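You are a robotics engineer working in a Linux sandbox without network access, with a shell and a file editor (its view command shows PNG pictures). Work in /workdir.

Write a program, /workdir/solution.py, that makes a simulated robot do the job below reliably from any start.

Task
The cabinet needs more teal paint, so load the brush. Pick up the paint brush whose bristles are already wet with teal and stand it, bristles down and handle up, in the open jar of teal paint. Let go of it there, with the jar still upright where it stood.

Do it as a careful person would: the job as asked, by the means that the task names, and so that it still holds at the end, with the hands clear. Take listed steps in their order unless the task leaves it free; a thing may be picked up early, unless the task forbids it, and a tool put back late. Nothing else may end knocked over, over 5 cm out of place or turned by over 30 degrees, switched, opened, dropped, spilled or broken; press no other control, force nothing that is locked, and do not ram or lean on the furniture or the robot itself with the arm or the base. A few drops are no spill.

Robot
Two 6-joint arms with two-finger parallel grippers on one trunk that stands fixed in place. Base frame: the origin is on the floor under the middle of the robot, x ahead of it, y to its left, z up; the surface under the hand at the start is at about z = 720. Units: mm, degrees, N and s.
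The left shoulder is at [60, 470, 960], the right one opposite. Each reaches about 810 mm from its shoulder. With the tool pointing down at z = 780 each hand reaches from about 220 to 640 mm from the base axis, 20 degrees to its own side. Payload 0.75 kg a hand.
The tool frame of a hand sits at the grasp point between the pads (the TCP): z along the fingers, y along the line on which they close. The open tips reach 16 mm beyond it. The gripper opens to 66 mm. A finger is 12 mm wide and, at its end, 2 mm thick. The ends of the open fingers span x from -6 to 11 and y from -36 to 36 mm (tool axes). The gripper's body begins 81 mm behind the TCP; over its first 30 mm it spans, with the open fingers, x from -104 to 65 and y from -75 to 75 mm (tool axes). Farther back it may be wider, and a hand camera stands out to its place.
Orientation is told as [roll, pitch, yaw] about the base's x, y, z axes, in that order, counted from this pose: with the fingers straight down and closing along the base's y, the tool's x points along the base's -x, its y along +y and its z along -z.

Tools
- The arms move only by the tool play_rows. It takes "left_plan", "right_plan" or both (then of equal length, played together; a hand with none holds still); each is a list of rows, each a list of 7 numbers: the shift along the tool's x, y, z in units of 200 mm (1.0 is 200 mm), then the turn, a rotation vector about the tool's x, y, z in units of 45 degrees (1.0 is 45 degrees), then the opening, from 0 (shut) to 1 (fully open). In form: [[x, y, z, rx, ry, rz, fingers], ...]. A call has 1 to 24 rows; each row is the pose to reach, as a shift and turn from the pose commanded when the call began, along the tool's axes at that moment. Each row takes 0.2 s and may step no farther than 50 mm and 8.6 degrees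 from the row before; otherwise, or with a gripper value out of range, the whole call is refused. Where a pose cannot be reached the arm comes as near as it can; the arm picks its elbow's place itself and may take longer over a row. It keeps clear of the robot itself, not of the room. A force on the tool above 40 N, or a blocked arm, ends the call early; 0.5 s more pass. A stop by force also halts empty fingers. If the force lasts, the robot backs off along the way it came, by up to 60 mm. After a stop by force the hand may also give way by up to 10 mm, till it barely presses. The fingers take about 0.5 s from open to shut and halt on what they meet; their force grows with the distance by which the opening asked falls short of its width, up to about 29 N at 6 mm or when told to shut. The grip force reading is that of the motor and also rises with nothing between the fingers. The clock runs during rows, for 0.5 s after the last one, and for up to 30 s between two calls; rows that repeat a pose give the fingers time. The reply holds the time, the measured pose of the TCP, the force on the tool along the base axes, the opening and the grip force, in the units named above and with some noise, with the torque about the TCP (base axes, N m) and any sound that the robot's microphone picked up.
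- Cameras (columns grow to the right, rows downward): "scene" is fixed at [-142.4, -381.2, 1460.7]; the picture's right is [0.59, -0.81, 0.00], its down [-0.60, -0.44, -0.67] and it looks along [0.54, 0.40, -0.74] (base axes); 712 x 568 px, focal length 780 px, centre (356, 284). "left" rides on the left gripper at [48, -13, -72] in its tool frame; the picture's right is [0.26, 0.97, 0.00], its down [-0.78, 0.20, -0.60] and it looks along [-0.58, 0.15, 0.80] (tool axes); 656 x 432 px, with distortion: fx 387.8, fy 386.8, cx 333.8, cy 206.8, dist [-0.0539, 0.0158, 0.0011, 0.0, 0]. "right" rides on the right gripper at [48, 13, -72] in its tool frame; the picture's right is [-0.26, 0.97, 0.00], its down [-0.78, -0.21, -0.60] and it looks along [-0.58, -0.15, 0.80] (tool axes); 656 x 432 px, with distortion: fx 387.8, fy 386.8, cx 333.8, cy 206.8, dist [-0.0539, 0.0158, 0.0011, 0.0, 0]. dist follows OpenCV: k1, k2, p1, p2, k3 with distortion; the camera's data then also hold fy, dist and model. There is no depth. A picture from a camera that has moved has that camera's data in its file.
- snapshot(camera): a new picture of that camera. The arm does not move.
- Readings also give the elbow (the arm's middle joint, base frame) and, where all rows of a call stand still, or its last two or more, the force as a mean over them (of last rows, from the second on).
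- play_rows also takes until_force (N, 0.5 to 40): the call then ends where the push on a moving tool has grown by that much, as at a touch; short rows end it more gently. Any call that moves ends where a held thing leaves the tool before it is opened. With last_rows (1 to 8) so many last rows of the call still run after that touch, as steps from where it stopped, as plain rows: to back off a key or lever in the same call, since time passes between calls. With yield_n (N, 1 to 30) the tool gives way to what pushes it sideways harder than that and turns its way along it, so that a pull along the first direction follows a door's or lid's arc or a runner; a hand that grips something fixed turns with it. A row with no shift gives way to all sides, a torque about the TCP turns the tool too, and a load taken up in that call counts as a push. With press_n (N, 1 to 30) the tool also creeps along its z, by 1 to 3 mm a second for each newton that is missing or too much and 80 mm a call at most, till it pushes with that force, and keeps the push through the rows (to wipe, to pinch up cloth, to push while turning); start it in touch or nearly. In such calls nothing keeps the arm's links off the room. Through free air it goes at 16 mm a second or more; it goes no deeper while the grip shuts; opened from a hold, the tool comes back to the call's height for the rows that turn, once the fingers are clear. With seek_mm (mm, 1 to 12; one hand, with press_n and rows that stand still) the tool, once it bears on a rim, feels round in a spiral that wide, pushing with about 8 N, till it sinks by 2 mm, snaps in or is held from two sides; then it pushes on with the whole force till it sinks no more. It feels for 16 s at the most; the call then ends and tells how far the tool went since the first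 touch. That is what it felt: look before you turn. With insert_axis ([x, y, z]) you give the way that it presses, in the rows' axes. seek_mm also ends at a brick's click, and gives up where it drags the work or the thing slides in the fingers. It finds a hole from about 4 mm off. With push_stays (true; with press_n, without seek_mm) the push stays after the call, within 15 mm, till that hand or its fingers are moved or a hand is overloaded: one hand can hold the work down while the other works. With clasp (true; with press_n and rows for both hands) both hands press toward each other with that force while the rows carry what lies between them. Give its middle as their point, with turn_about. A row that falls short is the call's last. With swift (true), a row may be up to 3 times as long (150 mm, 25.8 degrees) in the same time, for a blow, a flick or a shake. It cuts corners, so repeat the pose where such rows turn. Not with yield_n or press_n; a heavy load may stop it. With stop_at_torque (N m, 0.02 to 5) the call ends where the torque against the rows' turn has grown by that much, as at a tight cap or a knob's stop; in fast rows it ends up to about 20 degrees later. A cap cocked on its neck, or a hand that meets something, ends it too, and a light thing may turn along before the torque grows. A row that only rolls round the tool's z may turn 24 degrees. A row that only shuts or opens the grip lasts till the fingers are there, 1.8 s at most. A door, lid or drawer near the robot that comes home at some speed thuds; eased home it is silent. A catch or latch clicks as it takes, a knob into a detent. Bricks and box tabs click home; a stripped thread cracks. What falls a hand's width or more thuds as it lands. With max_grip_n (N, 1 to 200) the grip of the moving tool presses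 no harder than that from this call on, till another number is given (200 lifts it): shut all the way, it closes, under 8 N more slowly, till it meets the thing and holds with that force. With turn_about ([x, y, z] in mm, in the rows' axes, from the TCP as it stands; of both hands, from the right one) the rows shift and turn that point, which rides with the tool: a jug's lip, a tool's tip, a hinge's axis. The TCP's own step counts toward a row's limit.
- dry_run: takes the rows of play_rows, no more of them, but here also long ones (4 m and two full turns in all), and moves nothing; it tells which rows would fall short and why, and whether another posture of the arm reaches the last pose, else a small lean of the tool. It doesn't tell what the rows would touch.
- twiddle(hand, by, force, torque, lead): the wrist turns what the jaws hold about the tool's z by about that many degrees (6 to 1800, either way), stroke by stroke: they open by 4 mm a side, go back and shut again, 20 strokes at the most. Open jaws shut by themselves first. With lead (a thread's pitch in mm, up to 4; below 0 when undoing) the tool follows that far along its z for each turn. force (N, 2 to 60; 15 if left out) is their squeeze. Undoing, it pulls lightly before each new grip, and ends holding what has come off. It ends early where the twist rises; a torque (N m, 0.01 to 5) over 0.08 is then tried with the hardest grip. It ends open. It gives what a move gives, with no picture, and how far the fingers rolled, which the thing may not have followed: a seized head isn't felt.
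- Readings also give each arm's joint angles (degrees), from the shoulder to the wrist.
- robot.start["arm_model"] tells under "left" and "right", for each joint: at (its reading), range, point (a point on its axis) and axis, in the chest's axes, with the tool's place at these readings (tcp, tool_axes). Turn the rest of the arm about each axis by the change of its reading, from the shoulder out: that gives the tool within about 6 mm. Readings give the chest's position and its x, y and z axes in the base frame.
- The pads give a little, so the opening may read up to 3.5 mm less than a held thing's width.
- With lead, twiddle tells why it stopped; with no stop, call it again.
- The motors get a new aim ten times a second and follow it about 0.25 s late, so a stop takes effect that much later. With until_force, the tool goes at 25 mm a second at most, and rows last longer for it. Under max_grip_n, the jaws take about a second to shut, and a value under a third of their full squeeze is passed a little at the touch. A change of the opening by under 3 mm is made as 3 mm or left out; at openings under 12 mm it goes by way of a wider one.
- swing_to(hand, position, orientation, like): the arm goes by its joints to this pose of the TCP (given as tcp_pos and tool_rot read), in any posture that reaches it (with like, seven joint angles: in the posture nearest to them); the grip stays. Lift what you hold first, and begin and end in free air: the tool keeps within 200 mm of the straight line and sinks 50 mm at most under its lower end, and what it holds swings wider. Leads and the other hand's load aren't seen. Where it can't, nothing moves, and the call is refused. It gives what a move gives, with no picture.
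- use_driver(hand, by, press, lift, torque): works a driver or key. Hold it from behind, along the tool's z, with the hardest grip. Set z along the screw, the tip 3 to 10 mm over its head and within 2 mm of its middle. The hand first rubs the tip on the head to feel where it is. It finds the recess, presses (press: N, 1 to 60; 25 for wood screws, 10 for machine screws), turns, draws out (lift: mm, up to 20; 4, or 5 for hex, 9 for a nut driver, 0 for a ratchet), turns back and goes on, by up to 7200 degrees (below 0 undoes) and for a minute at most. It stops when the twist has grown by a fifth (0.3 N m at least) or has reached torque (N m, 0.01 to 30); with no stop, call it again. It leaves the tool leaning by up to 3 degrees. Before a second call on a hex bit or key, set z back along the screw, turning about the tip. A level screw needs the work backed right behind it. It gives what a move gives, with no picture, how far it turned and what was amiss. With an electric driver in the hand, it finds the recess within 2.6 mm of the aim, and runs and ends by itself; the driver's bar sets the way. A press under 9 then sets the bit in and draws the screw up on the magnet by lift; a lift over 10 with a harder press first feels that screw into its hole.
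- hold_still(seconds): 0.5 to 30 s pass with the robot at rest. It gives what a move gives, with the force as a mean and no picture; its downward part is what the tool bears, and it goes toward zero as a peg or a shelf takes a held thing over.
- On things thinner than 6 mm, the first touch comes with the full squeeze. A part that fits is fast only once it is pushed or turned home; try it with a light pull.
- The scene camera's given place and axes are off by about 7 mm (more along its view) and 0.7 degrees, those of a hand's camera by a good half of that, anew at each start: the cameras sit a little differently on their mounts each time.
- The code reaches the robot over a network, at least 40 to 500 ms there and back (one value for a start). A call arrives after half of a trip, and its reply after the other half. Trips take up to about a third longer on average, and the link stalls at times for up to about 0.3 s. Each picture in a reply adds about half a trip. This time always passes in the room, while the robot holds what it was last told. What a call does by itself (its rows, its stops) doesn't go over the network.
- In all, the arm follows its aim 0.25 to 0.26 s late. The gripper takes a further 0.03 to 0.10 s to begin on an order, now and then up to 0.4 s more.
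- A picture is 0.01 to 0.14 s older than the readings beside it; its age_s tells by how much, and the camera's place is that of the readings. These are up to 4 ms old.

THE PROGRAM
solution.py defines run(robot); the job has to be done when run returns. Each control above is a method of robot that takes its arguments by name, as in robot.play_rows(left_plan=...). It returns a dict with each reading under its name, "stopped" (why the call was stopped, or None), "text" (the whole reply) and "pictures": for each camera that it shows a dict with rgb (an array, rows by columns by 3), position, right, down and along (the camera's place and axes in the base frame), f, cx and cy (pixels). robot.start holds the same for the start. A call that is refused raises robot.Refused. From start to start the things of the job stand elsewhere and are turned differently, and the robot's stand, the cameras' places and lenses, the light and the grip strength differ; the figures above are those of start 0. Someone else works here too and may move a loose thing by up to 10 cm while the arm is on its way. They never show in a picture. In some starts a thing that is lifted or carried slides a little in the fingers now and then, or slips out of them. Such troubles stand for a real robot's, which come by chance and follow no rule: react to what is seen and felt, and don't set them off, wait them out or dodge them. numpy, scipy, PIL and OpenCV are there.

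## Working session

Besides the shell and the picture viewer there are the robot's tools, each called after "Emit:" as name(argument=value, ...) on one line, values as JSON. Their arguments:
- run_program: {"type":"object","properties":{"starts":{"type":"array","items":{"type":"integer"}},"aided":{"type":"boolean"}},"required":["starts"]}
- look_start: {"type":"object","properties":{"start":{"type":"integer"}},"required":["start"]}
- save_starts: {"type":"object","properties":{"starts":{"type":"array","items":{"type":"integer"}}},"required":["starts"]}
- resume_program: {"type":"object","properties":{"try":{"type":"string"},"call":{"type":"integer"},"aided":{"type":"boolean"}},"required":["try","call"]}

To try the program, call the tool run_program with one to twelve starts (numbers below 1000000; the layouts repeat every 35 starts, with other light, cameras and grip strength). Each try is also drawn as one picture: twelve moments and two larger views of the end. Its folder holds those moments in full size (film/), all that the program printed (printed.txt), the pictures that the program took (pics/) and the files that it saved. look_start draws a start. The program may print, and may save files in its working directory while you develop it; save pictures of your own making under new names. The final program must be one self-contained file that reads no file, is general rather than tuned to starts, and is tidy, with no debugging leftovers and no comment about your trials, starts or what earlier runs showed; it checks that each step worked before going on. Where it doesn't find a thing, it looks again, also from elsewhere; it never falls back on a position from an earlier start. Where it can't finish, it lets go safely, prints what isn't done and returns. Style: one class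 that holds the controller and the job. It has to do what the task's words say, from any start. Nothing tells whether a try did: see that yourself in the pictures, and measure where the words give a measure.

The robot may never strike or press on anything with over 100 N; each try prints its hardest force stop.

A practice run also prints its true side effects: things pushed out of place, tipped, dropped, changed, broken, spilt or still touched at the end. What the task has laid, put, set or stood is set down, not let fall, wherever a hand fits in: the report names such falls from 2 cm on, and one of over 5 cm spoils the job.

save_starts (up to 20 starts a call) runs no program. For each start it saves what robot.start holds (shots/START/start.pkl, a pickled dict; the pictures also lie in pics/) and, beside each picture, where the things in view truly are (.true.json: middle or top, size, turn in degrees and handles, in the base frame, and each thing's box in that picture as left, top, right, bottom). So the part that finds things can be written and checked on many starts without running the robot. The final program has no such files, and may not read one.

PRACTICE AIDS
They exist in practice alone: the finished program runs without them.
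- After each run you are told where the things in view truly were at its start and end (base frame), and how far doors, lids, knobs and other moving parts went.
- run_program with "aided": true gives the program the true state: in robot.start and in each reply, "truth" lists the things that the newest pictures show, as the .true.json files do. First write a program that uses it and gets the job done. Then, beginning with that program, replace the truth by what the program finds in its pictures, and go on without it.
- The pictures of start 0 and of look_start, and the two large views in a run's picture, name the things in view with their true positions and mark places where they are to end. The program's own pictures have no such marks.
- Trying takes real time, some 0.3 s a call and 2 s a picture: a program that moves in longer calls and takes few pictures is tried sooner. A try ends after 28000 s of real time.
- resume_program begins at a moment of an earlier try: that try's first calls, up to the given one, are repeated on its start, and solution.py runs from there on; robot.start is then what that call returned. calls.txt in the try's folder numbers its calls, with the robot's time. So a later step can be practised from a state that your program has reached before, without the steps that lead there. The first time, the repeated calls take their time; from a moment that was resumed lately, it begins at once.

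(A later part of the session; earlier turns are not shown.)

```bash
cd /workdir; wc -l dev/p_*.py; cat dev/p_head.py dev/p_arm.py
```

```text
  244 dev/p_arm.py
   39 dev/p_dev.py
  112 dev/p_head.py
  263 dev/p_job.py
  196 dev/p_plan.py
  261 dev/p_vision.py
 1115 total
"""Stand the teal-wet brush, bristles down, in the open jar of teal paint.

One hand takes the brush by its neck and turns it upright; the other hand's
camera watches brush and jar and guides the brush in. Lengths are in mm, angles
in degrees, poses are 4 x 4 matrices in the base frame.
"""
import itertools
from functools import partial

import cv2
import numpy as np
from scipy.spatial.transform import Rotation

TABLE_Z = 720.0
UP = np.array([0.0, 0.0, 1.0])

# Brush frame: origin at the bristle tips, x to the handle's end, z through the flat face.
BRUSH_STATIONS = [0, 48, 80, 98, 104, 110, 116, 127, 140, 160, 185, 200, 215, 224, 228]
BRUSH_HALF_WIDTHS = [21, 19.5, 18.5, 18, 15, 10.5, 8.5, 7.5, 8.3, 11, 13.3, 12.7, 10, 5.5, 1]
BRUSH_HALF_THICKNESS = 5.5
BRUSH_AXIS_Z = TABLE_Z + 7.0
BRUSH_LENGTH = 228.0
PAINT_END, BRISTLE_END, FERRULE_END, NECK = 27.0, 48.0, 80.0, 130.0

# Jar frame: origin under its middle, on the table.
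JAR_RADIUS, RIM_RADIUS, FOOT_RADIUS = 43.8, 42.5, 43.1
JAR_HEIGHT, JAR_FLOOR = 88.0, 3.0

# Tool frame: where the pads take the brush, and the hand as spheres (x, y, z, radius).
FINGER_CORNERS = np.array([[-6.0, 0.0, 16.0], [11.0, 0.0, 16.0]])
FINGER_SPHERES = [(x, side * y, z, r) for side in (-1, 1)
                  for x, y, z, r in ((2, 34, 6, 8), (1, 40, -20, 13), (-14, 43, -55, 14), (16, 43, -55, 14))]
BODY_SPHERES = [(x, side * y, z, r) for side in (-1, 1)
                for x, y, z, r in ((-9, 64, -92, 13), (9, 64, -92, 13), (-16, 30, -94, 15), (16, 30, -94, 15))]
BODY_SPHERES += [(54, 0, -80, 16), (-90, 0, -106, 29), (-48, 0, -118, 16),
                 (0, 0, -120, 34), (0, 0, -160, 40), (0, 0, -200, 42)]
HAND_SPHERES = np.array(FINGER_SPHERES + BODY_SPHERES, float)
CAMERA_IN_TOOL = np.array([48.0, 0.0, -72.0])
CAMERA_PITCH = 36.0
FULL_OPENING, LEAST_HELD_WIDTH = 66.0, 5.0

# The robot's own table-like base plate, and the room that the hands may use.
PLATE_LOW, PLATE_HIGH = np.array([-240.0, -600.0, 768.0]), np.array([176.0, 600.0, 827.0])
WORK_AREA = (np.array([90.0, -480.0]), np.array([720.0, 520.0]))
HAND_X_RANGE = (-120.0, 700.0)
CARRY_Z = 985.0

# Putting the brush in: the tips' height over the jar's floor, the lean, and the tips' place at rest.
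HOVER_HEIGHT, MOUTH_HEIGHT = 122.0, 72.0
ENTRY_LEAN, REST_LEAN, TIP_OFFSET = 5.0, 13.0, 3.0
RETREAT = 70.0
TOUCH_DEPTH = 6.0

# Joints rest this far off their command (weight), give or take the dead band (friction).
JOINT_SAG = np.array([0.0, -1.35, -0.4, 0.0, 0.0, 0.0])
DEAD_BAND = np.array([0.15, 1.1, 0.45, 0.25, 0.3, 0.2])

HANDS = ("left", "right")
OTHER = {"left": "right", "right": "left"}


class Setback(Exception):
    """A step did not work; the job starts over from a fresh look."""


class JarMoved(Setback):
    """The jar is no longer under the held brush."""


def turn(axis, degrees):
    """Pose that turns about x (0), y (1) or z (2)."""
    c, s = np.cos(np.radians(degrees)), np.sin(np.radians(degrees))
    i, j = (axis + 1) % 3, (axis + 2) % 3
    pose = np.eye(4)
    pose[i, i], pose[i, j], pose[j, i], pose[j, j] = c, -s, s, c
    return pose


def shift(x=0.0, y=0.0, z=0.0):
    pose = np.eye(4)
    pose[:3, 3] = x, y, z
    return pose


def apply(pose, points):
    return np.asarray(points, float) @ pose[:3, :3].T + pose[:3, 3]


def unit(vectors):
    return vectors / (np.linalg.norm(vectors, axis=-1, keepdims=True) + 1e-9)


def heading(vector):
    return np.degrees(np.arctan2(vector[1], vector[0]))


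def wrap(degrees):
    return (degrees + 180.0) % 360.0 - 180.0


def twist_between(start, end):
    """Shift and rotation vector from one pose to another, in the first one's axes."""
    step = np.linalg.inv(start) @ end
    return np.r_[step[:3, 3], Rotation.from_matrix(step[:3, :3]).as_rotvec(degrees=True)]


def twisted(pose, twist):
    step = shift(*twist[:3])
    step[:3, :3] = Rotation.from_rotvec(twist[3:], degrees=True).as_matrix()
    return pose @ step


FINGERS_DOWN = turn(1, 180)


class BrushLoader:
    """Controller and job."""

    def __init__(self, robot):
        self.robot = robot
        self.state = robot.start
        self.arms = {hand: self.read_arm(robot.start, hand) for hand in HANDS}
        self.slack = {hand: np.zeros(6) for hand in HANDS}
        self.fingers = {hand: 1.0 for hand in HANDS}
        self.holder = None      # the hand that holds the brush
        self.in_hand = None     # the brush's pose in that hand's tool frame
        self.jar = None         # the jar's foot
        self.brush = None       # the brush's pose on the table
        self.table_views = []   # latest pictures that show where the table is free

    # ------------------------------------------------------------------ arm geometry

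    @staticmethod
    def read_arm(start, hand):
        model = start["arm_model"][hand]
        shoulder, elbow, wrist = np.array(model["point"])[[1, 3, 5]]
        upper = elbow - shoulder
        limits = np.delete(np.array(model["range"], float), 2, axis=0)
        limits[4, 0] = 8.0      # a bent wrist keeps the arm off its singular posture
        return {
            "shoulder": shoulder + start["chest position"],
            "lengths": [np.linalg.norm(link) for link in (upper, wrist - elbow, model["tcp"] - wrist)],
            "crank": np.degrees(np.arccos(unit(upper)[2])) - model["at"][1],
            "sign": np.sign(model["axis"][0][2]),
            "limits": limits,
        }

    def forward(self, hand, joints):
        """Tool pose and elbow position at these joint angles."""
        arm = self.arms[hand]
        (upper, fore, tool), sign = arm["lengths"], arm["sign"]
        elbow = (shift(*arm["shoulder"]) @ turn(2, sign * joints[0])
                 @ turn(1, joints[1] + arm["crank"]) @ shift(z=upper))
        pose = (elbow @ turn(1, joints[2] - arm["crank"]) @ shift(z=fore) @ turn(2, sign * joints[3])
                @ turn(1, joints[4]) @ turn(2, sign * joints[5]) @ shift(z=tool))
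        return pose, elbow[:3, 3]

    def inverse(self, hand, pose):
        """Joint angles for a tool pose, elbow up; they may lie outside the joints' ranges."""
        arm = self.arms[hand]
        (upper, fore, tool), sign = arm["lengths"], arm["sign"]
        wrist = pose[:3, 3] - tool * pose[:3, 2] - arm["shoulder"]
        bend = np.arccos(np.clip((wrist @ wrist - upper ** 2 - fore ** 2) / (2 * upper * fore), -1, 1))
        if bend < 0.1:
            return np.full(6, 999.0)
        lean = np.degrees(np.arctan2(np.hypot(*wrist[:2]), wrist[2])
                          - np.arctan2(fore * np.sin(bend), upper + fore * np.cos(bend)))
        rest = (turn(2, heading(wrist)) @ turn(1, lean + np.degrees(bend))).T @ pose
        return np.array([sign * heading(wrist), lean - arm["crank"], np.degrees(bend) + arm["crank"],
                         sign * heading(rest[:2, 2]), np.degrees(np.arccos(np.clip(rest[2, 2], -1, 1))),
                         sign * heading([-rest[2, 0], rest[2, 1]])])

    def joint_room(self, hand, pose):
        """Degrees left to the nearest joint limit; the shoulder's count double, as it moves least."""
        joints, limits = self.inverse(hand, pose), self.arms[hand]["limits"]
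        return (np.minimum(joints - limits[:, 0], limits[:, 1] - joints) * [1, 2, 1, 1, 1, 1]).min()

    def spheres(self, hand, pose):
        """Hand, forearm and upper arm as rows of x, y, z, radius."""
        _, elbow = self.forward(hand, self.inverse(hand, pose))
        own = apply(pose, HAND_SPHERES[:, :3])
        links = np.r_[np.linspace(own[-1], elbow, 7)[1:], np.linspace(elbow, self.arms[hand]["shoulder"], 6)[1:]]
        return np.r_[np.c_[own, HAND_SPHERES[:, 3]], np.c_[links, np.full(len(links), 36.0)]]

    @staticmethod
    def brush_spheres(pose):
        stations = np.arange(10.0, BRUSH_LENGTH, 21.0)
        return np.c_[apply(pose, stations[:, None] * [1, 0, 0]),
                     np.interp(stations, BRUSH_STATIONS, BRUSH_HALF_WIDTHS)]

    @staticmethod
    def gap_between(first, second):
        distance = np.linalg.norm(first[:, None, :3] - second[None, :, :3], axis=-1)
        return (distance - first[:, None, 3] - second[None, :, 3]).min()

    @staticmethod
    def gap_to_plate(spheres):
        outside = np.maximum(np.maximum(PLATE_LOW - spheres[:, :3], spheres[:, :3] - PLATE_HIGH), 0)
        return (np.linalg.norm(outside, axis=1) - spheres[:, 3]).min()

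    def gap_to_jar(self, spheres):
        if self.jar is None:
            return np.inf
        aside = np.linalg.norm(spheres[:, :2] - self.jar[:2], axis=1) - JAR_RADIUS - 2
        above = spheres[:, 2] - TABLE_Z - JAR_HEIGHT
        return (np.hypot(np.maximum(aside, 0), np.maximum(above, 0)) - spheres[:, 3]).min()

    def clearance(self, hand, pose, obstacles=None):
        """Least gap of the arm to table clutter, jar, robot and `obstacles` (spheres)."""
        arm = self.spheres(hand, pose)
        own, body = arm[:len(HAND_SPHERES)], arm[len(FINGER_SPHERES):]
        turrets = np.array([[*(self.arms[side]["shoulder"] - drop * UP), 75.0]
                            for side in HANDS for drop in (30, 100)])
        gaps = [self.gap_to_plate(arm), self.gap_to_jar(arm),
                (body[:, 2] - body[:, 3]).min() - TABLE_Z - 22,
                self.gap_between(own, np.r_[turrets, arm[-5:]]),
                (own[:, 0] - own[:, 3]).min() - HAND_X_RANGE[0], HAND_X_RANGE[1] - (own[:, 0] + own[:, 3]).max()]
        if obstacles is not None:
            gaps.append(self.gap_between(arm, obstacles) - 25)
        return min(gaps)

    def fits(self, hand, poses, obstacles=None, room=6.0, gap=12.0):
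        return all(self.joint_room(hand, pose) >= room and self.clearance(hand, pose, obstacles) >= gap
                   for pose in poses)

    def in_the_way(self, hand):
        """Spheres of the other arm and of what it holds."""
        other = OTHER[hand]
        spheres = self.spheres(other, self.pose(other))
        if self.holder == other:
            spheres = np.r_[spheres, self.brush_spheres(self.pose(other) @ self.in_hand)]
        return spheres

    # ------------------------------------------------------------------ paths

    @staticmethod
    def line(start, end, step=25.0, step_degrees=6.0):
        """Poses along the straight line and the shortest turn, without the start."""
        twist = twist_between(start, end)
        count = int(max(np.linalg.norm(twist[:3]) / step, np.linalg.norm(twist[3:]) / step_degrees)) + 1
        return [twisted(start, twist * k / count) for k in range(1, count + 1)]

    def paths(self, hand, start, end):
        """Ways to a pose: straight; straight, but turning as the joints would; by the joints alone."""
        yield self.line(start, end)
        first, last = self.inverse(hand, start), self.inverse(hand, end)
        count = int(max(np.abs(last - first).max() / 5, np.linalg.norm((end - start)[:3, 3]) / 22)) + 1
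        swing = [self.forward(hand, joints)[0] for joints in np.linspace(first, last, count + 1)[1:]]
        yield list(self.placed(swing, np.linspace(start[:3, 3], end[:3, 3], count + 1)[1:]))
        yield swing

    def leg(self, hand, start, end, obstacles, lowest):
        """The first of these ways that is smooth for the joints and keeps clear of everything, or None."""
        room = min(2.0, self.joint_room(hand, start) - 1)
        gap = min(15.0, self.clearance(hand, start, obstacles) - 3, self.clearance(hand, end, obstacles) - 3)
        lowest = min(lowest, start[2, 3] - 5, end[2, 3] - 5)
        for path in self.paths(hand, start, end):
            joints = np.array([self.inverse(hand, pose) for pose in [start] + path])
            if (np.abs(np.diff(joints, axis=0)).max() < 14 and min(pose[2, 3] for pose in path) >= lowest
                    and self.fits(hand, path, obstacles, room, gap)):
                return path
        return None

    def route(self, hand, start, end, obstacles, lowest=CARRY_Z - 20):
        """A path that goes up, across and down as far as it has to, or None."""
        def raised(pose, height):
            return shift(z=max(0.0, height - pose[2, 3])) @ pose

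        detours = [[raised(start, height), raised(end, height)] for height in (lowest + 10, 1060, 1140)]
        detours.append([raised(start, CARRY_Z), self.parking_pose(hand), raised(end, CARRY_Z)])
        for detour in detours:
            stops = [start] + [pose for pose in detour if not np.allclose(pose, start) and not np.allclose(pose, end)]
            if not self.fits(hand, stops[1:], obstacles, 2.0, 5.0):
                continue
            legs = [self.leg(hand, here, there, obstacles, lowest) for here, there in zip(stops, stops[1:] + [end])]
            if all(legs):
                return sum(legs, [])
        return None

    def parking_pose(self, hand):
        x, y, z = self.arms[hand]["shoulder"]
        return shift(x + 250, y * 0.9, z + 120) @ FINGERS_DOWN

    # ------------------------------------------------------------------ moving

    def pose(self, hand):
        pose = shift(*self.state[hand + "_tcp_pos"])
        pose[:3, :3] = Rotation.from_euler("xyz", self.state[hand + "_tool_rot"], degrees=True).as_matrix()
        return pose @ FINGERS_DOWN

    def opening(self, hand):
        return self.state[hand + "_opening"]

    def play(self, hand, twists, **options):
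        rows = [[*(twist[:3] / 200), *(twist[3:] / 45), self.fingers[hand]] for twist in twists]
        try:
            self.state = self.robot.play_rows(**{hand + "_plan": np.array(rows).tolist()}, **options)
        except self.robot.Refused as refusal:
            raise Setback(f"a move was refused ({refusal})") from None
        if self.holder == hand and self.opening(hand) < LEAST_HELD_WIDTH:
            self.holder = None
            raise Setback("the brush slipped out of the fingers")

    def follow(self, hand, path, **options):
        """Go along a path, leading each joint by its dead band; tells whether it ran to its end."""
        joints, slack = self.inverse(hand, self.pose(hand)), self.slack[hand]
        aims, count = [self.forward(hand, joints + JOINT_SAG + slack)[0]], len(path)
        first = joints
        for pose in path:
            before, joints = joints, self.inverse(hand, pose)
            if np.abs(joints - before).max() > 40:
                raise Setback("a pose is out of the arm's reach")
            slack = np.clip(slack + 5 * (joints - before), -DEAD_BAND, DEAD_BAND)
            aims += self.line(aims[-1], self.forward(hand, joints + JOINT_SAG + slack)[0], 45.0, 8.0)
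        done, base = True, 0
        while done and base < len(aims) - 1:
            chunk = [twist_between(aims[base], aim) for aim in aims[base + 1:base + 25]]
            turned = np.array([np.linalg.norm(twist[3:]) for twist in chunk])
            chunk = chunk[:max(1, int(np.cumprod(turned < 120).sum()))]
            self.play(hand, chunk, **options)
            base += len(chunk)
            done = not self.state["stopped"] and "out of reach" not in self.state["text"]
        reached = self.inverse(hand, self.pose(hand))
        lagging = np.where(np.abs(reached - first) < 0.5, joints - reached, 0)
        self.slack[hand] = np.clip(slack + lagging, -DEAD_BAND, DEAD_BAND)
        self.note("follow", hand, path[-1], count)
        return done

    def move(self, hand, path):
        if not self.follow(hand, path):
            raise Setback(f"the {hand} arm did not get through ({self.state['stopped'] or 'out of reach'})")

    def settle(self, hand, target, point=(0, 0, 0), tolerance=2.5, step=25.0):
        """Go straight to a pose and correct until `point` (tool frame) is within the tolerance."""
        for _ in range(4):
            self.move(hand, self.line(self.pose(hand), target, step))
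            if np.linalg.norm(apply(self.pose(hand), point) - apply(target, point)) < tolerance:
                break

    def travel(self, hand, target, lowest=CARRY_Z - 20):
        path = self.route(hand, self.pose(hand), target, self.in_the_way(hand), lowest)
        if path is None:
            raise Setback(f"there is no clear way for the {hand} arm")
        self.move(hand, path)

    def park(self, hand):
        if np.linalg.norm((self.pose(hand) - self.parking_pose(hand))[:3, 3]) > 30:
            self.travel(hand, self.parking_pose(hand))

    def set_fingers(self, hand, opening, rows=3):
        self.fingers[hand] = float(np.clip(opening / FULL_OPENING, 0, 1))
        self.play(hand, [np.zeros(6)] * rows)

    def look(self, camera):
        return self.make_view(camera, self.robot.snapshot(camera=camera)["pictures"][camera])
```

```bash
cd /workdir; cat dev/p_vision.py
```

```text
    # ------------------------------------------------------------------ pictures

    @staticmethod
    def make_view(name, picture):
        """A picture as camera pose, lens and maps of warmth (wood > 0 > teal) and darkness."""
        rgb = cv2.GaussianBlur(picture["rgb"].astype(np.float32), (0, 0), 0.7)
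        light = rgb.sum(axis=2)
        grey = (light > 300) & (light < 720) & (np.ptp(rgb, axis=2) < 0.08 * light)
        if grey.any():
            rgb /= 3 * np.median(rgb[grey] / light[grey][:, None], axis=0)
        warmth = (rgb[..., 0] - rgb[..., 2]) / np.maximum(light, 330)
        axes = np.array([picture["right"], picture["down"], picture["along"]], float).T
        pose = shift(*picture["position"])
        pose[:3, :3] = Rotation.from_matrix(axes).as_matrix()
        return {
            "name": name, "pose": pose, "warmth": warmth,
            "height_error": 9.0 if name == "scene" else 14.0,
            "angle_error": 0.7 if name == "scene" else 4.0,
            "hidden": (light < 270) & (np.abs(warmth) < 0.05),
            "focal": np.array([picture["f"], picture.get("fy", picture["f"])]),
            "centre": np.array([picture["cx"], picture["cy"]]) - 0.5,
            "radial": np.asarray(picture.get("dist", (0.0, 0.0)))[:2],
        }

    @staticmethod
    def project(view, points):
        local = (points - view["pose"][:3, 3]) @ view["pose"][:3, :3]
        flat = local[..., :2] / np.maximum(local[..., 2:], 1.0)
        r2 = np.minimum((flat ** 2).sum(axis=-1, keepdims=True), 2.0)
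        k1, k2 = view["radial"]
        return flat * (1 + r2 * (k1 + r2 * k2)) * view["focal"] + view["centre"]

    def sample(self, view, points):
        """Warmth at these points, and whether they are in the picture and not behind the robot."""
        height, width = view["warmth"].shape
        pixel = np.rint(self.project(view, points)).astype(int)
        col, row = pixel[..., 0].clip(0, width - 1), pixel[..., 1].clip(0, height - 1)
        inside = (col == pixel[..., 0]) & (row == pixel[..., 1])
        return view["warmth"][row, col], inside & ~view["hidden"][row, col]

    @staticmethod
    def share(values, seen, doubt):
        """Mean over the seen samples, drawn towards `doubt` where few are seen."""
        weight = np.where(seen, 1.0, 0.15)
        return (np.where(seen, values, doubt) * weight).sum(axis=-1) / weight.sum(axis=-1)

    # ------------------------------------------------------------------ how the things look

    @staticmethod
    def brush_outline(poses, eye, stations, sides):
        """Points of the brush's outline as seen from `eye`, and the outward way there."""
        axis, across, tip = poses[..., None, :3, 0], poses[..., None, :3, 1], poses[..., None, :3, 3]
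        outward = unit(np.cross(axis, tip - eye))
        facing = np.tanh(8 * (outward * across).sum(axis=-1, keepdims=True))
        half = np.interp(stations, BRUSH_STATIONS, BRUSH_HALF_WIDTHS)[:, None]
        round_part = np.minimum(half, BRUSH_HALF_THICKNESS)
        reach = (half - round_part) * facing * across + round_part * outward
        return tip + stations[:, None] * axis + sides[:, None] * reach, outward

    def brush_score(self, view, poses, lowest=0.0):
        """How much each pose shows teal tips, bare bristles, a ferrule and a wooden handle (0 to 1).

        What lies nearer to the tips than station `lowest` is left out, as hidden in the jar.
        """
        eye = view["pose"][:3, 3]

        def part(stations, sides, beyond=0.0):
            stations, sides = np.array(list(itertools.product(stations, sides)), float).T
            points, outward = self.brush_outline(poses, eye, stations, sides)
            warmth, seen = self.sample(view, points + beyond * sides[:, None] * outward)
            return warmth, seen & (stations >= lowest)

        def wooden(warmth):
            return np.clip((warmth - 0.015) / 0.03, 0, 1)

        paint, seen_paint = part((6, 12, 18), (-0.7, 0, 0.7))
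        bristle, seen_bristle = part((35, 42), (-0.7, -0.25, 0.25, 0.7))
        ferrule, seen_ferrule = part((56, 64, 72), (-0.6, 0, 0.6))
        shoulder, seen_shoulder = part((86, 92, 98), (-0.7, 0, 0.7))
        handle, seen_handle = part(range(125, 222, 12), (-0.5, 0.5))
        beside, seen_beside = part((38, 90, 120, 140, 160, 180, 200, 220), (-1, 1), 7.0)
        return (self.share(np.clip(-paint / 0.12, 0, 1), seen_paint, 0.7)
                * self.share(np.clip(bristle / 0.08, 0, 1), seen_bristle, 0.7)
                * self.share(1 - np.clip((np.abs(ferrule) - 0.04) / 0.04, 0, 1), seen_ferrule, 0.8)
                * self.share(wooden(shoulder), seen_shoulder, 0.6)
                * self.share(wooden(handle), seen_handle, 0.6)
                * self.share(1 - 0.7 * wooden(beside), seen_beside, 0.9))

    def brush_edges(self, pose, eye, lowest=0.0):
        """Edge points, their tangents, their outward ways and the sign of the warmth inside."""
        axis, across, face = pose[:3, :3].T
        stations = np.repeat(np.r_[4:23:4, 32:46:3, 84:225:4], 2).astype(float)
        sides = np.resize([-1.0, 1.0], len(stations))
        points, outward = self.brush_outline(pose, eye, stations, sides)
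        ahead, _ = self.brush_outline(pose, eye, stations + 2, sides)
        edges = [(points, ahead - points, sides[:, None] * outward, np.sign(stations - PAINT_END))]
        near_face = face * np.tanh(4 * unit(eye - pose[:3, 3]) @ face) * BRUSH_HALF_THICKNESS
        for station, way, sign, half, lift in ((1.0, -1, -1, 14, 0), (PAINT_END, -1, 1, 14, 1),
                                               (BRISTLE_END, 1, 1, 13, 1), (FERRULE_END, -1, 1, 13, 1),
                                               (BRUSH_LENGTH - 0.5, 1, 1, 1, 0)):
            line = pose[:3, 3] + station * axis + lift * near_face + np.linspace(-half, half, 5)[:, None] * across
            edges.append((line, np.tile(across, (5, 1)), np.tile(way * axis, (5, 1)), np.full(5, sign)))
        columns = [np.concatenate(column) for column in zip(*edges)]
        shown = (columns[0] - pose[:3, 3]) @ axis > lowest - 1
        return [column[shown] for column in columns]

    @staticmethod
    def jar_outline(eyes, count, grow=0.0):
        """Closed outline in the jar's frame as seen from `eyes`: far rim, side, near foot, side."""
        bearing = np.arctan2(eyes[..., 1:2], eyes[..., 0:1])
        distance = np.hypot(eyes[..., 0:1], eyes[..., 1:2])
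        tangent = np.arccos(np.minimum(JAR_RADIUS / (distance + 1e-9), 0.99))
        arc, side = np.linspace(-1, 1, 2 * count), np.linspace(12, 60, count)
        ones = np.ones(count)
        angle = bearing + np.concatenate([np.pi + arc * (np.pi - tangent), -tangent * ones,
                                          arc * tangent, tangent * ones], axis=-1)
        radius = grow + np.repeat([RIM_RADIUS, JAR_RADIUS, FOOT_RADIUS, JAR_RADIUS], [2 * count, count] * 2)
        height = np.r_[np.full(2 * count, JAR_HEIGHT - 0.5 + grow), side[::-1],
                       np.full(2 * count, JAR_FLOOR - 0.6 * grow), side]
        return np.stack([radius * np.cos(angle), radius * np.sin(angle), height + 0 * angle], axis=-1)

    def jar_score(self, view, poses):
        """How much each upright pose shows a teal rim, foot and sides with no teal around them (0 to 1)."""
        feet = poses[:, None, :3, 3]
        eyes = view["pose"][:3, 3] - poses[:, :3, 3]
        angle = np.linspace(0, 2 * np.pi, 20, endpoint=False)
        circle = np.c_[np.cos(angle), np.sin(angle), 0 * angle]

        def teal(points):
            warmth, seen = self.sample(view, feet + points)
            return np.clip((-warmth - 0.02) / 0.06, 0, 1), np.clip((warmth - 0.02) / 0.02, 0, 1), seen

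        paint, label, seen = teal(self.jar_outline(eyes, 6, -2.5))
        around, _, _ = teal(self.jar_outline(eyes, 6, 3.5))
        rim_edge, body_edge = slice(0, 12), slice(12, None)
        border = paint * (1 - around)
        rim = self.share(border[:, rim_edge], seen[:, rim_edge], 0.0)
        body = self.share(np.maximum(border, 0.6 * label)[:, body_edge], seen[:, body_edge], 0.2)
        ring = teal((RIM_RADIUS - 1) * circle + (JAR_HEIGHT - 1) * UP)[0].mean(axis=-1)
        mouth = teal(30 * circle + JAR_HEIGHT * UP)[0].mean(axis=-1)
        return rim * (0.2 + 0.8 * body) * ring * (0.7 + 0.3 * mouth) * np.minimum(1, seen.mean(axis=-1) / 0.6)

    def jar_edges(self, pose, eye):
        """Like brush_edges; along the sides the edge is either teal paint or the warm label."""
        points = apply(pose, self.jar_outline(apply(np.linalg.inv(pose), eye), 14))
        tangents = np.concatenate([np.gradient(run, axis=0) for run in np.split(points, [28, 42, 70])])
        outward = points - apply(pose, [0, 0, JAR_HEIGHT / 2])
        order = np.r_[0:84, 28:42, 70:84]
        return points[order], tangents[order], outward[order], np.where(np.arange(len(order)) < 84, -1, 1)

    # ------------------------------------------------------------------ fitting a thing to pictures

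    def match_edges(self, view, edges, pose, reach_mm):
        """Seek the model's edges in the picture; gives model points, image normals and found offsets."""
        eye = view["pose"][:3, 3]
        points, tangents, outward, signs = edges(pose, eye)
        pixels = self.project(view, points)
        along = unit(self.project(view, points + unit(tangents)) - pixels)
        normals = np.c_[-along[:, 1], along[:, 0]]
        normals *= np.sign(((self.project(view, points + unit(outward)) - pixels) * normals).sum(1))[:, None]
        reach = int(max(3, reach_mm * view["focal"][0] / np.linalg.norm(points.mean(axis=0) - eye)))
        steps = np.arange(-reach - 2, reach + 3)
        lines = (pixels[:, None] + steps[:, None] * normals[:, None]).astype(np.float32)
        profile = cv2.remap(view["warmth"], lines[..., 0], lines[..., 1], cv2.INTER_LINEAR,
                            borderMode=cv2.BORDER_REPLICATE) * signs[:, None]
        drop = profile[:, :-2] - profile[:, 2:]
        inner, peaks = profile[:, :-4], drop[:, 1:-1]
        usable = (peaks >= drop[:, :-2]) & (peaks >= drop[:, 2:]) & (peaks > 0.012) & (inner > 0.02)
        merit = np.where(usable, np.sqrt(np.abs(peaks)) / (1 + (steps[2:-2] / reach) ** 2), 0)
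        best, index = merit.argmax(axis=1), np.arange(len(points))
        before, at, after = (drop[index, best + k] for k in range(3))
        offsets = steps[best + 2] + 0.5 * (after - before) / np.maximum(2 * at - before - after, 1e-6)
        size = np.array(view["warmth"].shape[::-1])
        found = (merit.max(axis=1) > 0) & ((pixels > 3) & (pixels < size - 4)).all(axis=1)
        targets = (pixels * normals).sum(axis=1) + offsets
        return view, apply(np.linalg.inv(pose), points[found]), normals[found], targets[found]

    def solve_pose(self, matches, pose, prior, spread, scale, centre=np.eye(4)):
        """Robust least squares on matched edges, held near `prior`; also gives how many edges agree."""
        def misses(candidate):
            return np.concatenate([(self.project(view, apply(candidate, points)) * normals).sum(axis=1) - targets
                                   for view, points, normals, targets in matches])

        def residuals(candidate):
            return np.r_[misses(candidate), twist_between(prior @ centre, candidate @ centre) / spread]

        for _ in range(6):
            error = residuals(pose)
            slopes = np.array([residuals(twisted(pose, 0.01 * step)) - error for step in np.eye(6)]).T / 0.01
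            weights = np.r_[0.3 / (1 + (error[:-6] / scale) ** 2), np.ones(6)]
            weighted = slopes.T * weights
            pose = twisted(pose, -np.linalg.solve(weighted @ slopes, weighted @ error))
        return pose, int((np.abs(misses(pose)) < 1.5).sum())

    def fit(self, view, edges, pose, spread):
        prior, agreeing = pose, 0
        for reach_mm, scale in ((6, 3.0), (4.5, 2.0), (3, 1.2), (2.5, 0.8)):
            matches = [self.match_edges(view, edges, pose, reach_mm)]
            pose, agreeing = self.solve_pose(matches, pose, prior, np.array(spread, float), scale)
        return pose, agreeing

    @staticmethod
    def best_pose(score, view, poses):
        if not len(poses):
            return None, 0.0
        scores = np.concatenate([score(view, poses[k:k + 4000]) for k in range(0, len(poses), 4000)])
        return poses[scores.argmax()], float(scores.max())

    @staticmethod
    def grid(low, high, step, z):
        xs, ys = np.meshgrid(np.arange(low[0], high[0], step), np.arange(low[1], high[1], step))
        return np.c_[xs.ravel(), ys.ravel(), np.full(xs.size, z)]

    @staticmethod
    def placed(turns, positions):
        poses = np.array(np.broadcast_to(turns, (len(positions), 4, 4)))
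        poses[:, :3, 3] = positions
        return poses

    def find_jar(self, view, near=None, within=140.0):
        """Pose of the jar as this view has it, or None."""
        low, high = WORK_AREA if near is None else (near[:2] - within, near[:2] + within)
        levels = np.arange(-2.4, 2.5, 0.6) * view["height_error"]
        feet = np.concatenate([self.grid(low, high, 3.0, TABLE_Z + level) for level in levels])
        for x, y in ((0, 1), (0, -1), (1, 0), (-1, 0)):
            spokes = [[x * radius, y * radius, JAR_HEIGHT - 2] for radius in (35, 39, 43)]
            feet = feet[self.sample(view, feet[:, None] + spokes)[0].min(axis=1) < -0.03]
        pose, score = self.best_pose(self.jar_score, view, self.placed(np.eye(4), feet))
        self.note("jar", view, pose, score)
        if score < 0.42:
            return None
        height, tilt = view["height_error"], view["angle_error"]
        pose, agreeing = self.fit(view, self.jar_edges, pose, (30, 30, height, tilt, tilt, 0.01))
        self.note("jarfit", view, pose, agreeing)
        return pose if agreeing >= 36 else None

    def find_lying_brush(self, view, near=None, within=150.0):
        """Pose of the wet brush on the table as this view has it, or None."""
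        low, high = WORK_AREA if near is None else (near[:2] - within, near[:2] + within)
        levels = np.arange(-2, 3) * view["height_error"]
        spots = np.concatenate([self.grid(low, high, 5.0, BRUSH_AXIS_Z + level) for level in levels])
        warmth, seen = self.sample(view, spots)
        spots = spots[seen & (warmth > 0.06)]
        poses = []
        for yaw in range(0, 360, 4):
            turned = turn(2, yaw)
            tips = spots - (PAINT_END + BRISTLE_END) / 2 * turned[:3, 0]
            warmth, seen = self.sample(view, tips + PAINT_END / 2 * turned[:3, 0])
            poses.append(self.placed(turned, tips[seen & (warmth < -0.08)]))
        return self.confirm_lying_brush(view, np.concatenate(poses), 0.45, 45)

    def confirm_lying_brush(self, view, poses, least_score, least_edges):
        pose, score = self.best_pose(self.brush_score, view, poses)
        self.note("brush", view, pose, score)
        if score < least_score:
            return None
        height, tilt = view["height_error"], view["angle_error"]
        pose, agreeing = self.fit(view, self.brush_edges, pose, (30, 30, height, tilt, tilt, 10))
        self.note("brushfit", view, pose, agreeing)
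        return pose if agreeing >= least_edges else None
```

```bash
cd /workdir; cat dev/p_plan.py
```

```text
    # ------------------------------------------------------------------ planning

    @staticmethod
    def lying(point, yaw, station=NECK):
        """Pose of a brush that lies level with that station at `point`; its handle points along `yaw`."""
        return shift(*point) @ turn(2, yaw) @ shift(x=-station)

    def on_table(self, pose):
        neck = apply(pose, [NECK, 0, 0])
        return self.lying([*neck[:2], BRUSH_AXIS_Z], heading(pose[:3, 0]))

    def standing(self, bearing, height, lean):
        """Pose of the brush over the jar's floor, leaning towards `bearing` with its top face up."""
        return (shift(*self.jar) @ turn(2, bearing) @ shift(TIP_OFFSET * lean / REST_LEAN, 0, JAR_FLOOR + height)
                @ turn(1, lean - 90))

    @staticmethod
    def grip(station, tilt, roll, side):
        """Tool pose in the lying brush's frame with the fingertips on the table.

        With a positive tilt the fingers point towards the bristles; `side` turns the hand half round.
        """
        turned = turn(0, roll) @ turn(1, tilt) @ FINGERS_DOWN @ turn(2, side)
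        tips = apply(turned, FINGER_CORNERS)
        lowest = tips[tips[:, 2].argmin()]
        pad = tips.mean(axis=0) - 3 * turned[:3, 2]
        drop = lowest[2] - 10 * abs(np.sin(np.radians(roll)))
        return shift(station - pad[0], -pad[1], TABLE_Z - BRUSH_AXIS_Z - drop) @ turned

    def lift_poses(self, brush, grip, height=CARRY_Z):
        """Tool poses that take the brush off the table, out from under the base plate and up."""
        grasp = brush @ grip
        spheres = self.brush_spheres(brush)
        out = max(0.0, PLATE_HIGH[0] + 15 - (spheres[:, 0] - spheres[:, 3]).min())
        return [shift(z=22) @ grasp, shift(out, 0, 22) @ grasp, shift(out, 0, height - grasp[2, 3]) @ grasp]

    def watching_pose(self, target, bearing, slope, distance):
        """Tool pose whose camera looks at `target` along `bearing`, `slope` degrees off straight down."""
        turned = turn(2, bearing) @ turn(1, CAMERA_PITCH - slope) @ FINGERS_DOWN
        sight = apply(turned @ turn(1, -CAMERA_PITCH), UP)
        return shift(*(target - distance * sight - apply(turned, CAMERA_IN_TOOL))) @ turned

    def grasp_quality(self, hand, brush, grip, gap):
        """How much room a grasp has for joints and hand, with the pose to look from first; None if too little."""
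        grasp = brush @ grip
        poses = [grasp] + [shift(z=height) @ grasp for height in (30, 60, 100)]
        if not self.fits(hand, poses, room=7.0, gap=gap):
            return None
        bearing = heading(np.cross(grasp[:3, 1], UP))
        middle = apply(brush, [BRUSH_LENGTH / 2, 0, 0])
        for slope, distance in itertools.product((10, 25, -5, 40, 50), (270, 330)):
            outlook = self.watching_pose(middle, bearing, slope, distance)
            if (outlook[2, 3] > TABLE_Z + JAR_HEIGHT + 45 and self.fits(hand, [outlook])
                    and self.leg(hand, outlook, poses[-1], None, 0.0)):
                room, clear = self.joint_room(hand, grasp), min(self.clearance(hand, pose) for pose in poses)
                return min(room, 25) + min(clear, 30), outlook
        return None

    def insertion_poses(self, bearing, in_hand):
        """Tool poses over the jar, at rest in it and drawn back from the brush."""
        to_tool = np.linalg.inv(in_hand)
        rest = self.standing(bearing, 0, REST_LEAN) @ to_tool
        return [self.standing(bearing, HOVER_HEIGHT, ENTRY_LEAN) @ to_tool,
                self.standing(bearing, 0, ENTRY_LEAN) @ to_tool, rest, rest @ shift(z=-RETREAT)]

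    def bearings(self, hand, in_hand, start):
        """Directions in which this hand can lean the brush in the jar, as (quality, bearing), best first."""
        options = []
        for bearing in range(0, 360, 15):
            poses = self.insertion_poses(bearing, in_hand)
            room = min(self.joint_room(hand, pose) for pose in poses)
            if room >= 9 and self.fits(hand, poses):
                swing = np.abs(self.inverse(hand, poses[0]) - self.inverse(hand, start))[3:].max()
                clear = min(self.clearance(hand, pose) for pose in poses)
                options.append((min(room, 30) + min(clear, 25) - swing / 12, bearing))
        return sorted(options, reverse=True)

    def lookouts(self, holder, bearing, in_hand):
        """Poses from which the other hand sees brush and jar past the holder, as (bearing, pose)."""
        watcher, poses = OTHER[holder], self.insertion_poses(bearing, in_hand)
        working = [self.spheres(holder, pose) for pose in poses]
        obstacles = np.concatenate(working + [self.brush_spheres(poses[0] @ in_hand)])
        blockers = np.concatenate([spheres[len(FINGER_SPHERES):] for spheres in working[:3]])
        sights = self.jar + np.array([[0, 0, JAR_HEIGHT], [0, 0, 135], [0, 0, 175], [0, 0, 215]])
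        found = []
        for direction in range(0, 360, 10):
            for slope, distance in ((68, 350), (58, 330), (68, 290), (48, 340)):
                pose = self.watching_pose(self.jar + 140 * UP, direction, slope, distance)
                if not self.fits(watcher, [pose], obstacles, gap=15.0):
                    continue
                rays = np.linspace(sights, apply(pose, CAMERA_IN_TOOL), 16).reshape(-1, 3)
                if self.gap_between(np.c_[rays, np.zeros(len(rays))], blockers) > 10:
                    found.append((direction, pose))
                    break
        return found

    def lookout_pair(self, holder, bearing, in_hand):
        """Two lookouts well apart that both show some of the brush's flat face, or None."""
        def face(direction):
            return min(abs(np.cos(np.radians(direction - bearing))), 0.7)

        pairs = [(min(abs(wrap(first[0] - second[0])), 60) / 40 - abs(wrap(first[0] - second[0])) / 300
                  + face(first[0]) + face(second[0]), first, second)
                 for first, second in itertools.combinations(self.lookouts(holder, bearing, in_hand), 2)
                 if 35 <= abs(wrap(first[0] - second[0])) <= 120]
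        if not pairs:
            return None
        best = max(pairs, key=lambda pair: pair[0])[1:]
        return [pose for _, pose in sorted(best, key=lambda lookout: -abs(np.cos(np.radians(lookout[0] - bearing))))]

    def plan_insertion(self, hand, in_hand, start, bearings=None):
        """A bearing for the brush in the jar with its two lookouts, or None."""
        parked = self.spheres(OTHER[hand], self.parking_pose(OTHER[hand]))
        for _, bearing in (bearings or self.bearings(hand, in_hand, start))[:6]:
            if self.route(hand, start, self.insertion_poses(bearing, in_hand)[0], parked):
                pair = self.lookout_pair(hand, bearing, in_hand)
                if pair:
                    return bearing, pair
        return None

    def plan_grasp(self, brush, gap=12.0):
        """Hand, grip and first outlook of the best grasp from which the brush can be stood in the jar, or None."""
        options = []
        for hand, side, tilt, roll in itertools.product(HANDS, (0, 180), (25, 15, 5, -5), (0, -8, 8)):
            grip = self.grip(NECK, tilt, roll, side)
            grasp, lift = self.grasp_quality(hand, brush, grip, gap), self.lift_poses(brush, grip)
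            if grasp is None or not self.can_carry(hand, lift, grip):
                continue
            bearings = self.bearings(hand, np.linalg.inv(grip), lift[-1])
            if bearings:
                quality = grasp[0] + bearings[0][0] + tilt / 2 - 3 * abs(roll) - side / 20
                options.append((quality, hand, grip, grasp[1], lift[-1], bearings))
        for _, hand, grip, outlook, lifted, bearings in sorted(options, key=lambda option: -option[0]):
            if self.plan_insertion(hand, np.linalg.inv(grip), lifted, bearings):
                return hand, grip, outlook
        return None

    def can_carry(self, hand, poses, grip):
        """Whether arm and brush pass along these poses."""
        path = [pose for start, end in zip(poses, poses[1:]) for pose in self.line(start, end, 40.0, 15.0)]
        brush = np.concatenate([self.brush_spheres(pose @ np.linalg.inv(grip)) for pose in path])
        return (self.gap_to_jar(brush) > min(8.0, self.gap_to_jar(self.brush_spheres(self.brush)) - 2)
                and self.fits(hand, path, room=4.0, gap=5.0))

    def is_free(self, brush):
        """Whether a recent picture shows bare table, or just the wet brush, all over this footprint."""
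        patch = apply(brush, self.grid((-20, -40), (BRUSH_LENGTH + 21, 41), 10.0, -5.0))
        own = apply(np.linalg.inv(self.brush), patch)
        free = (np.abs(own[:, 1]) < 42) & (np.abs(own[:, 0] - BRUSH_LENGTH / 2) < BRUSH_LENGTH / 2 + 22)
        for view in self.table_views:
            warmth, seen = self.sample(view, patch)
            free |= seen & (np.abs(warmth) < 0.04)
        return free.mean() > 0.97

    def free_spots(self):
        """Places on the table near the brush's own where it could lie, nearest first."""
        neck, yaw = apply(self.brush, [NECK, 0, 0]), heading(self.brush[:3, 0])
        moves = itertools.product((0, 45, 90, 135, -45, -90), (0, 50, -50, 100, -100), (0, 30, -30, 60, -60))
        for dx, dy, turned in sorted(moves, key=lambda move: np.hypot(*move[:2]) + abs(move[2])):
            spot = self.lying(neck + [dx, dy, 0], yaw + turned)
            spheres = self.brush_spheres(spot)
            if (spheres[:, 0].min() > PLATE_HIGH[0] + 25 and self.gap_to_jar(spheres) > 45
                    and apply(spot, [NECK, 0, 0])[0] > PLATE_HIGH[0] + 115 and self.is_free(spot)):
                yield spot

    def shunt_poses(self, grip, spot):
        """Tool poses that carry the brush low over the table to another spot."""
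        return self.lift_poses(self.brush, grip)[:2] + [shift(z=30) @ spot @ grip, spot @ grip]

    def plan_shunt(self, gap):
        """For a brush that lies awkwardly: hand, grip, outlook and a better spot to lay it on, or None."""
        options = []
        for hand, side, station, tilt, roll in itertools.product(
                HANDS, (0, 180), (NECK, 89.0, 64.0, 185.0), (0, 15, -15, -28, 28), (0, -10, 10, -20, 20)):
            grip = self.grip(station, tilt, roll, side)
            grasp = self.grasp_quality(hand, self.brush, grip, gap)
            if grasp:
                quality = grasp[0] - abs(roll) - abs(tilt) / 5 - abs(station - 110) / 4
                options.append((quality, hand, grip, grasp[1]))
        options.sort(key=lambda option: -option[0])
        for spot in itertools.islice(self.free_spots(), 12 if options else 0):
            if self.plan_grasp(spot, 22.0):
                for _, hand, grip, outlook in options:
                    if self.can_carry(hand, self.shunt_poses(grip, spot), grip):
                        return hand, grip, outlook, spot
        return None

    def plan_pick(self):
        """Hand, grip, outlook, and the spot to move the brush to first (None if it goes straight to the jar)."""
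        for gap in (12.0, 5.0):
            direct = self.plan_grasp(self.brush, gap)
            plan = (*direct, None) if direct else self.plan_shunt(gap)
            if plan:
                return plan
        raise Setback("neither hand can take the brush where it lies")
```

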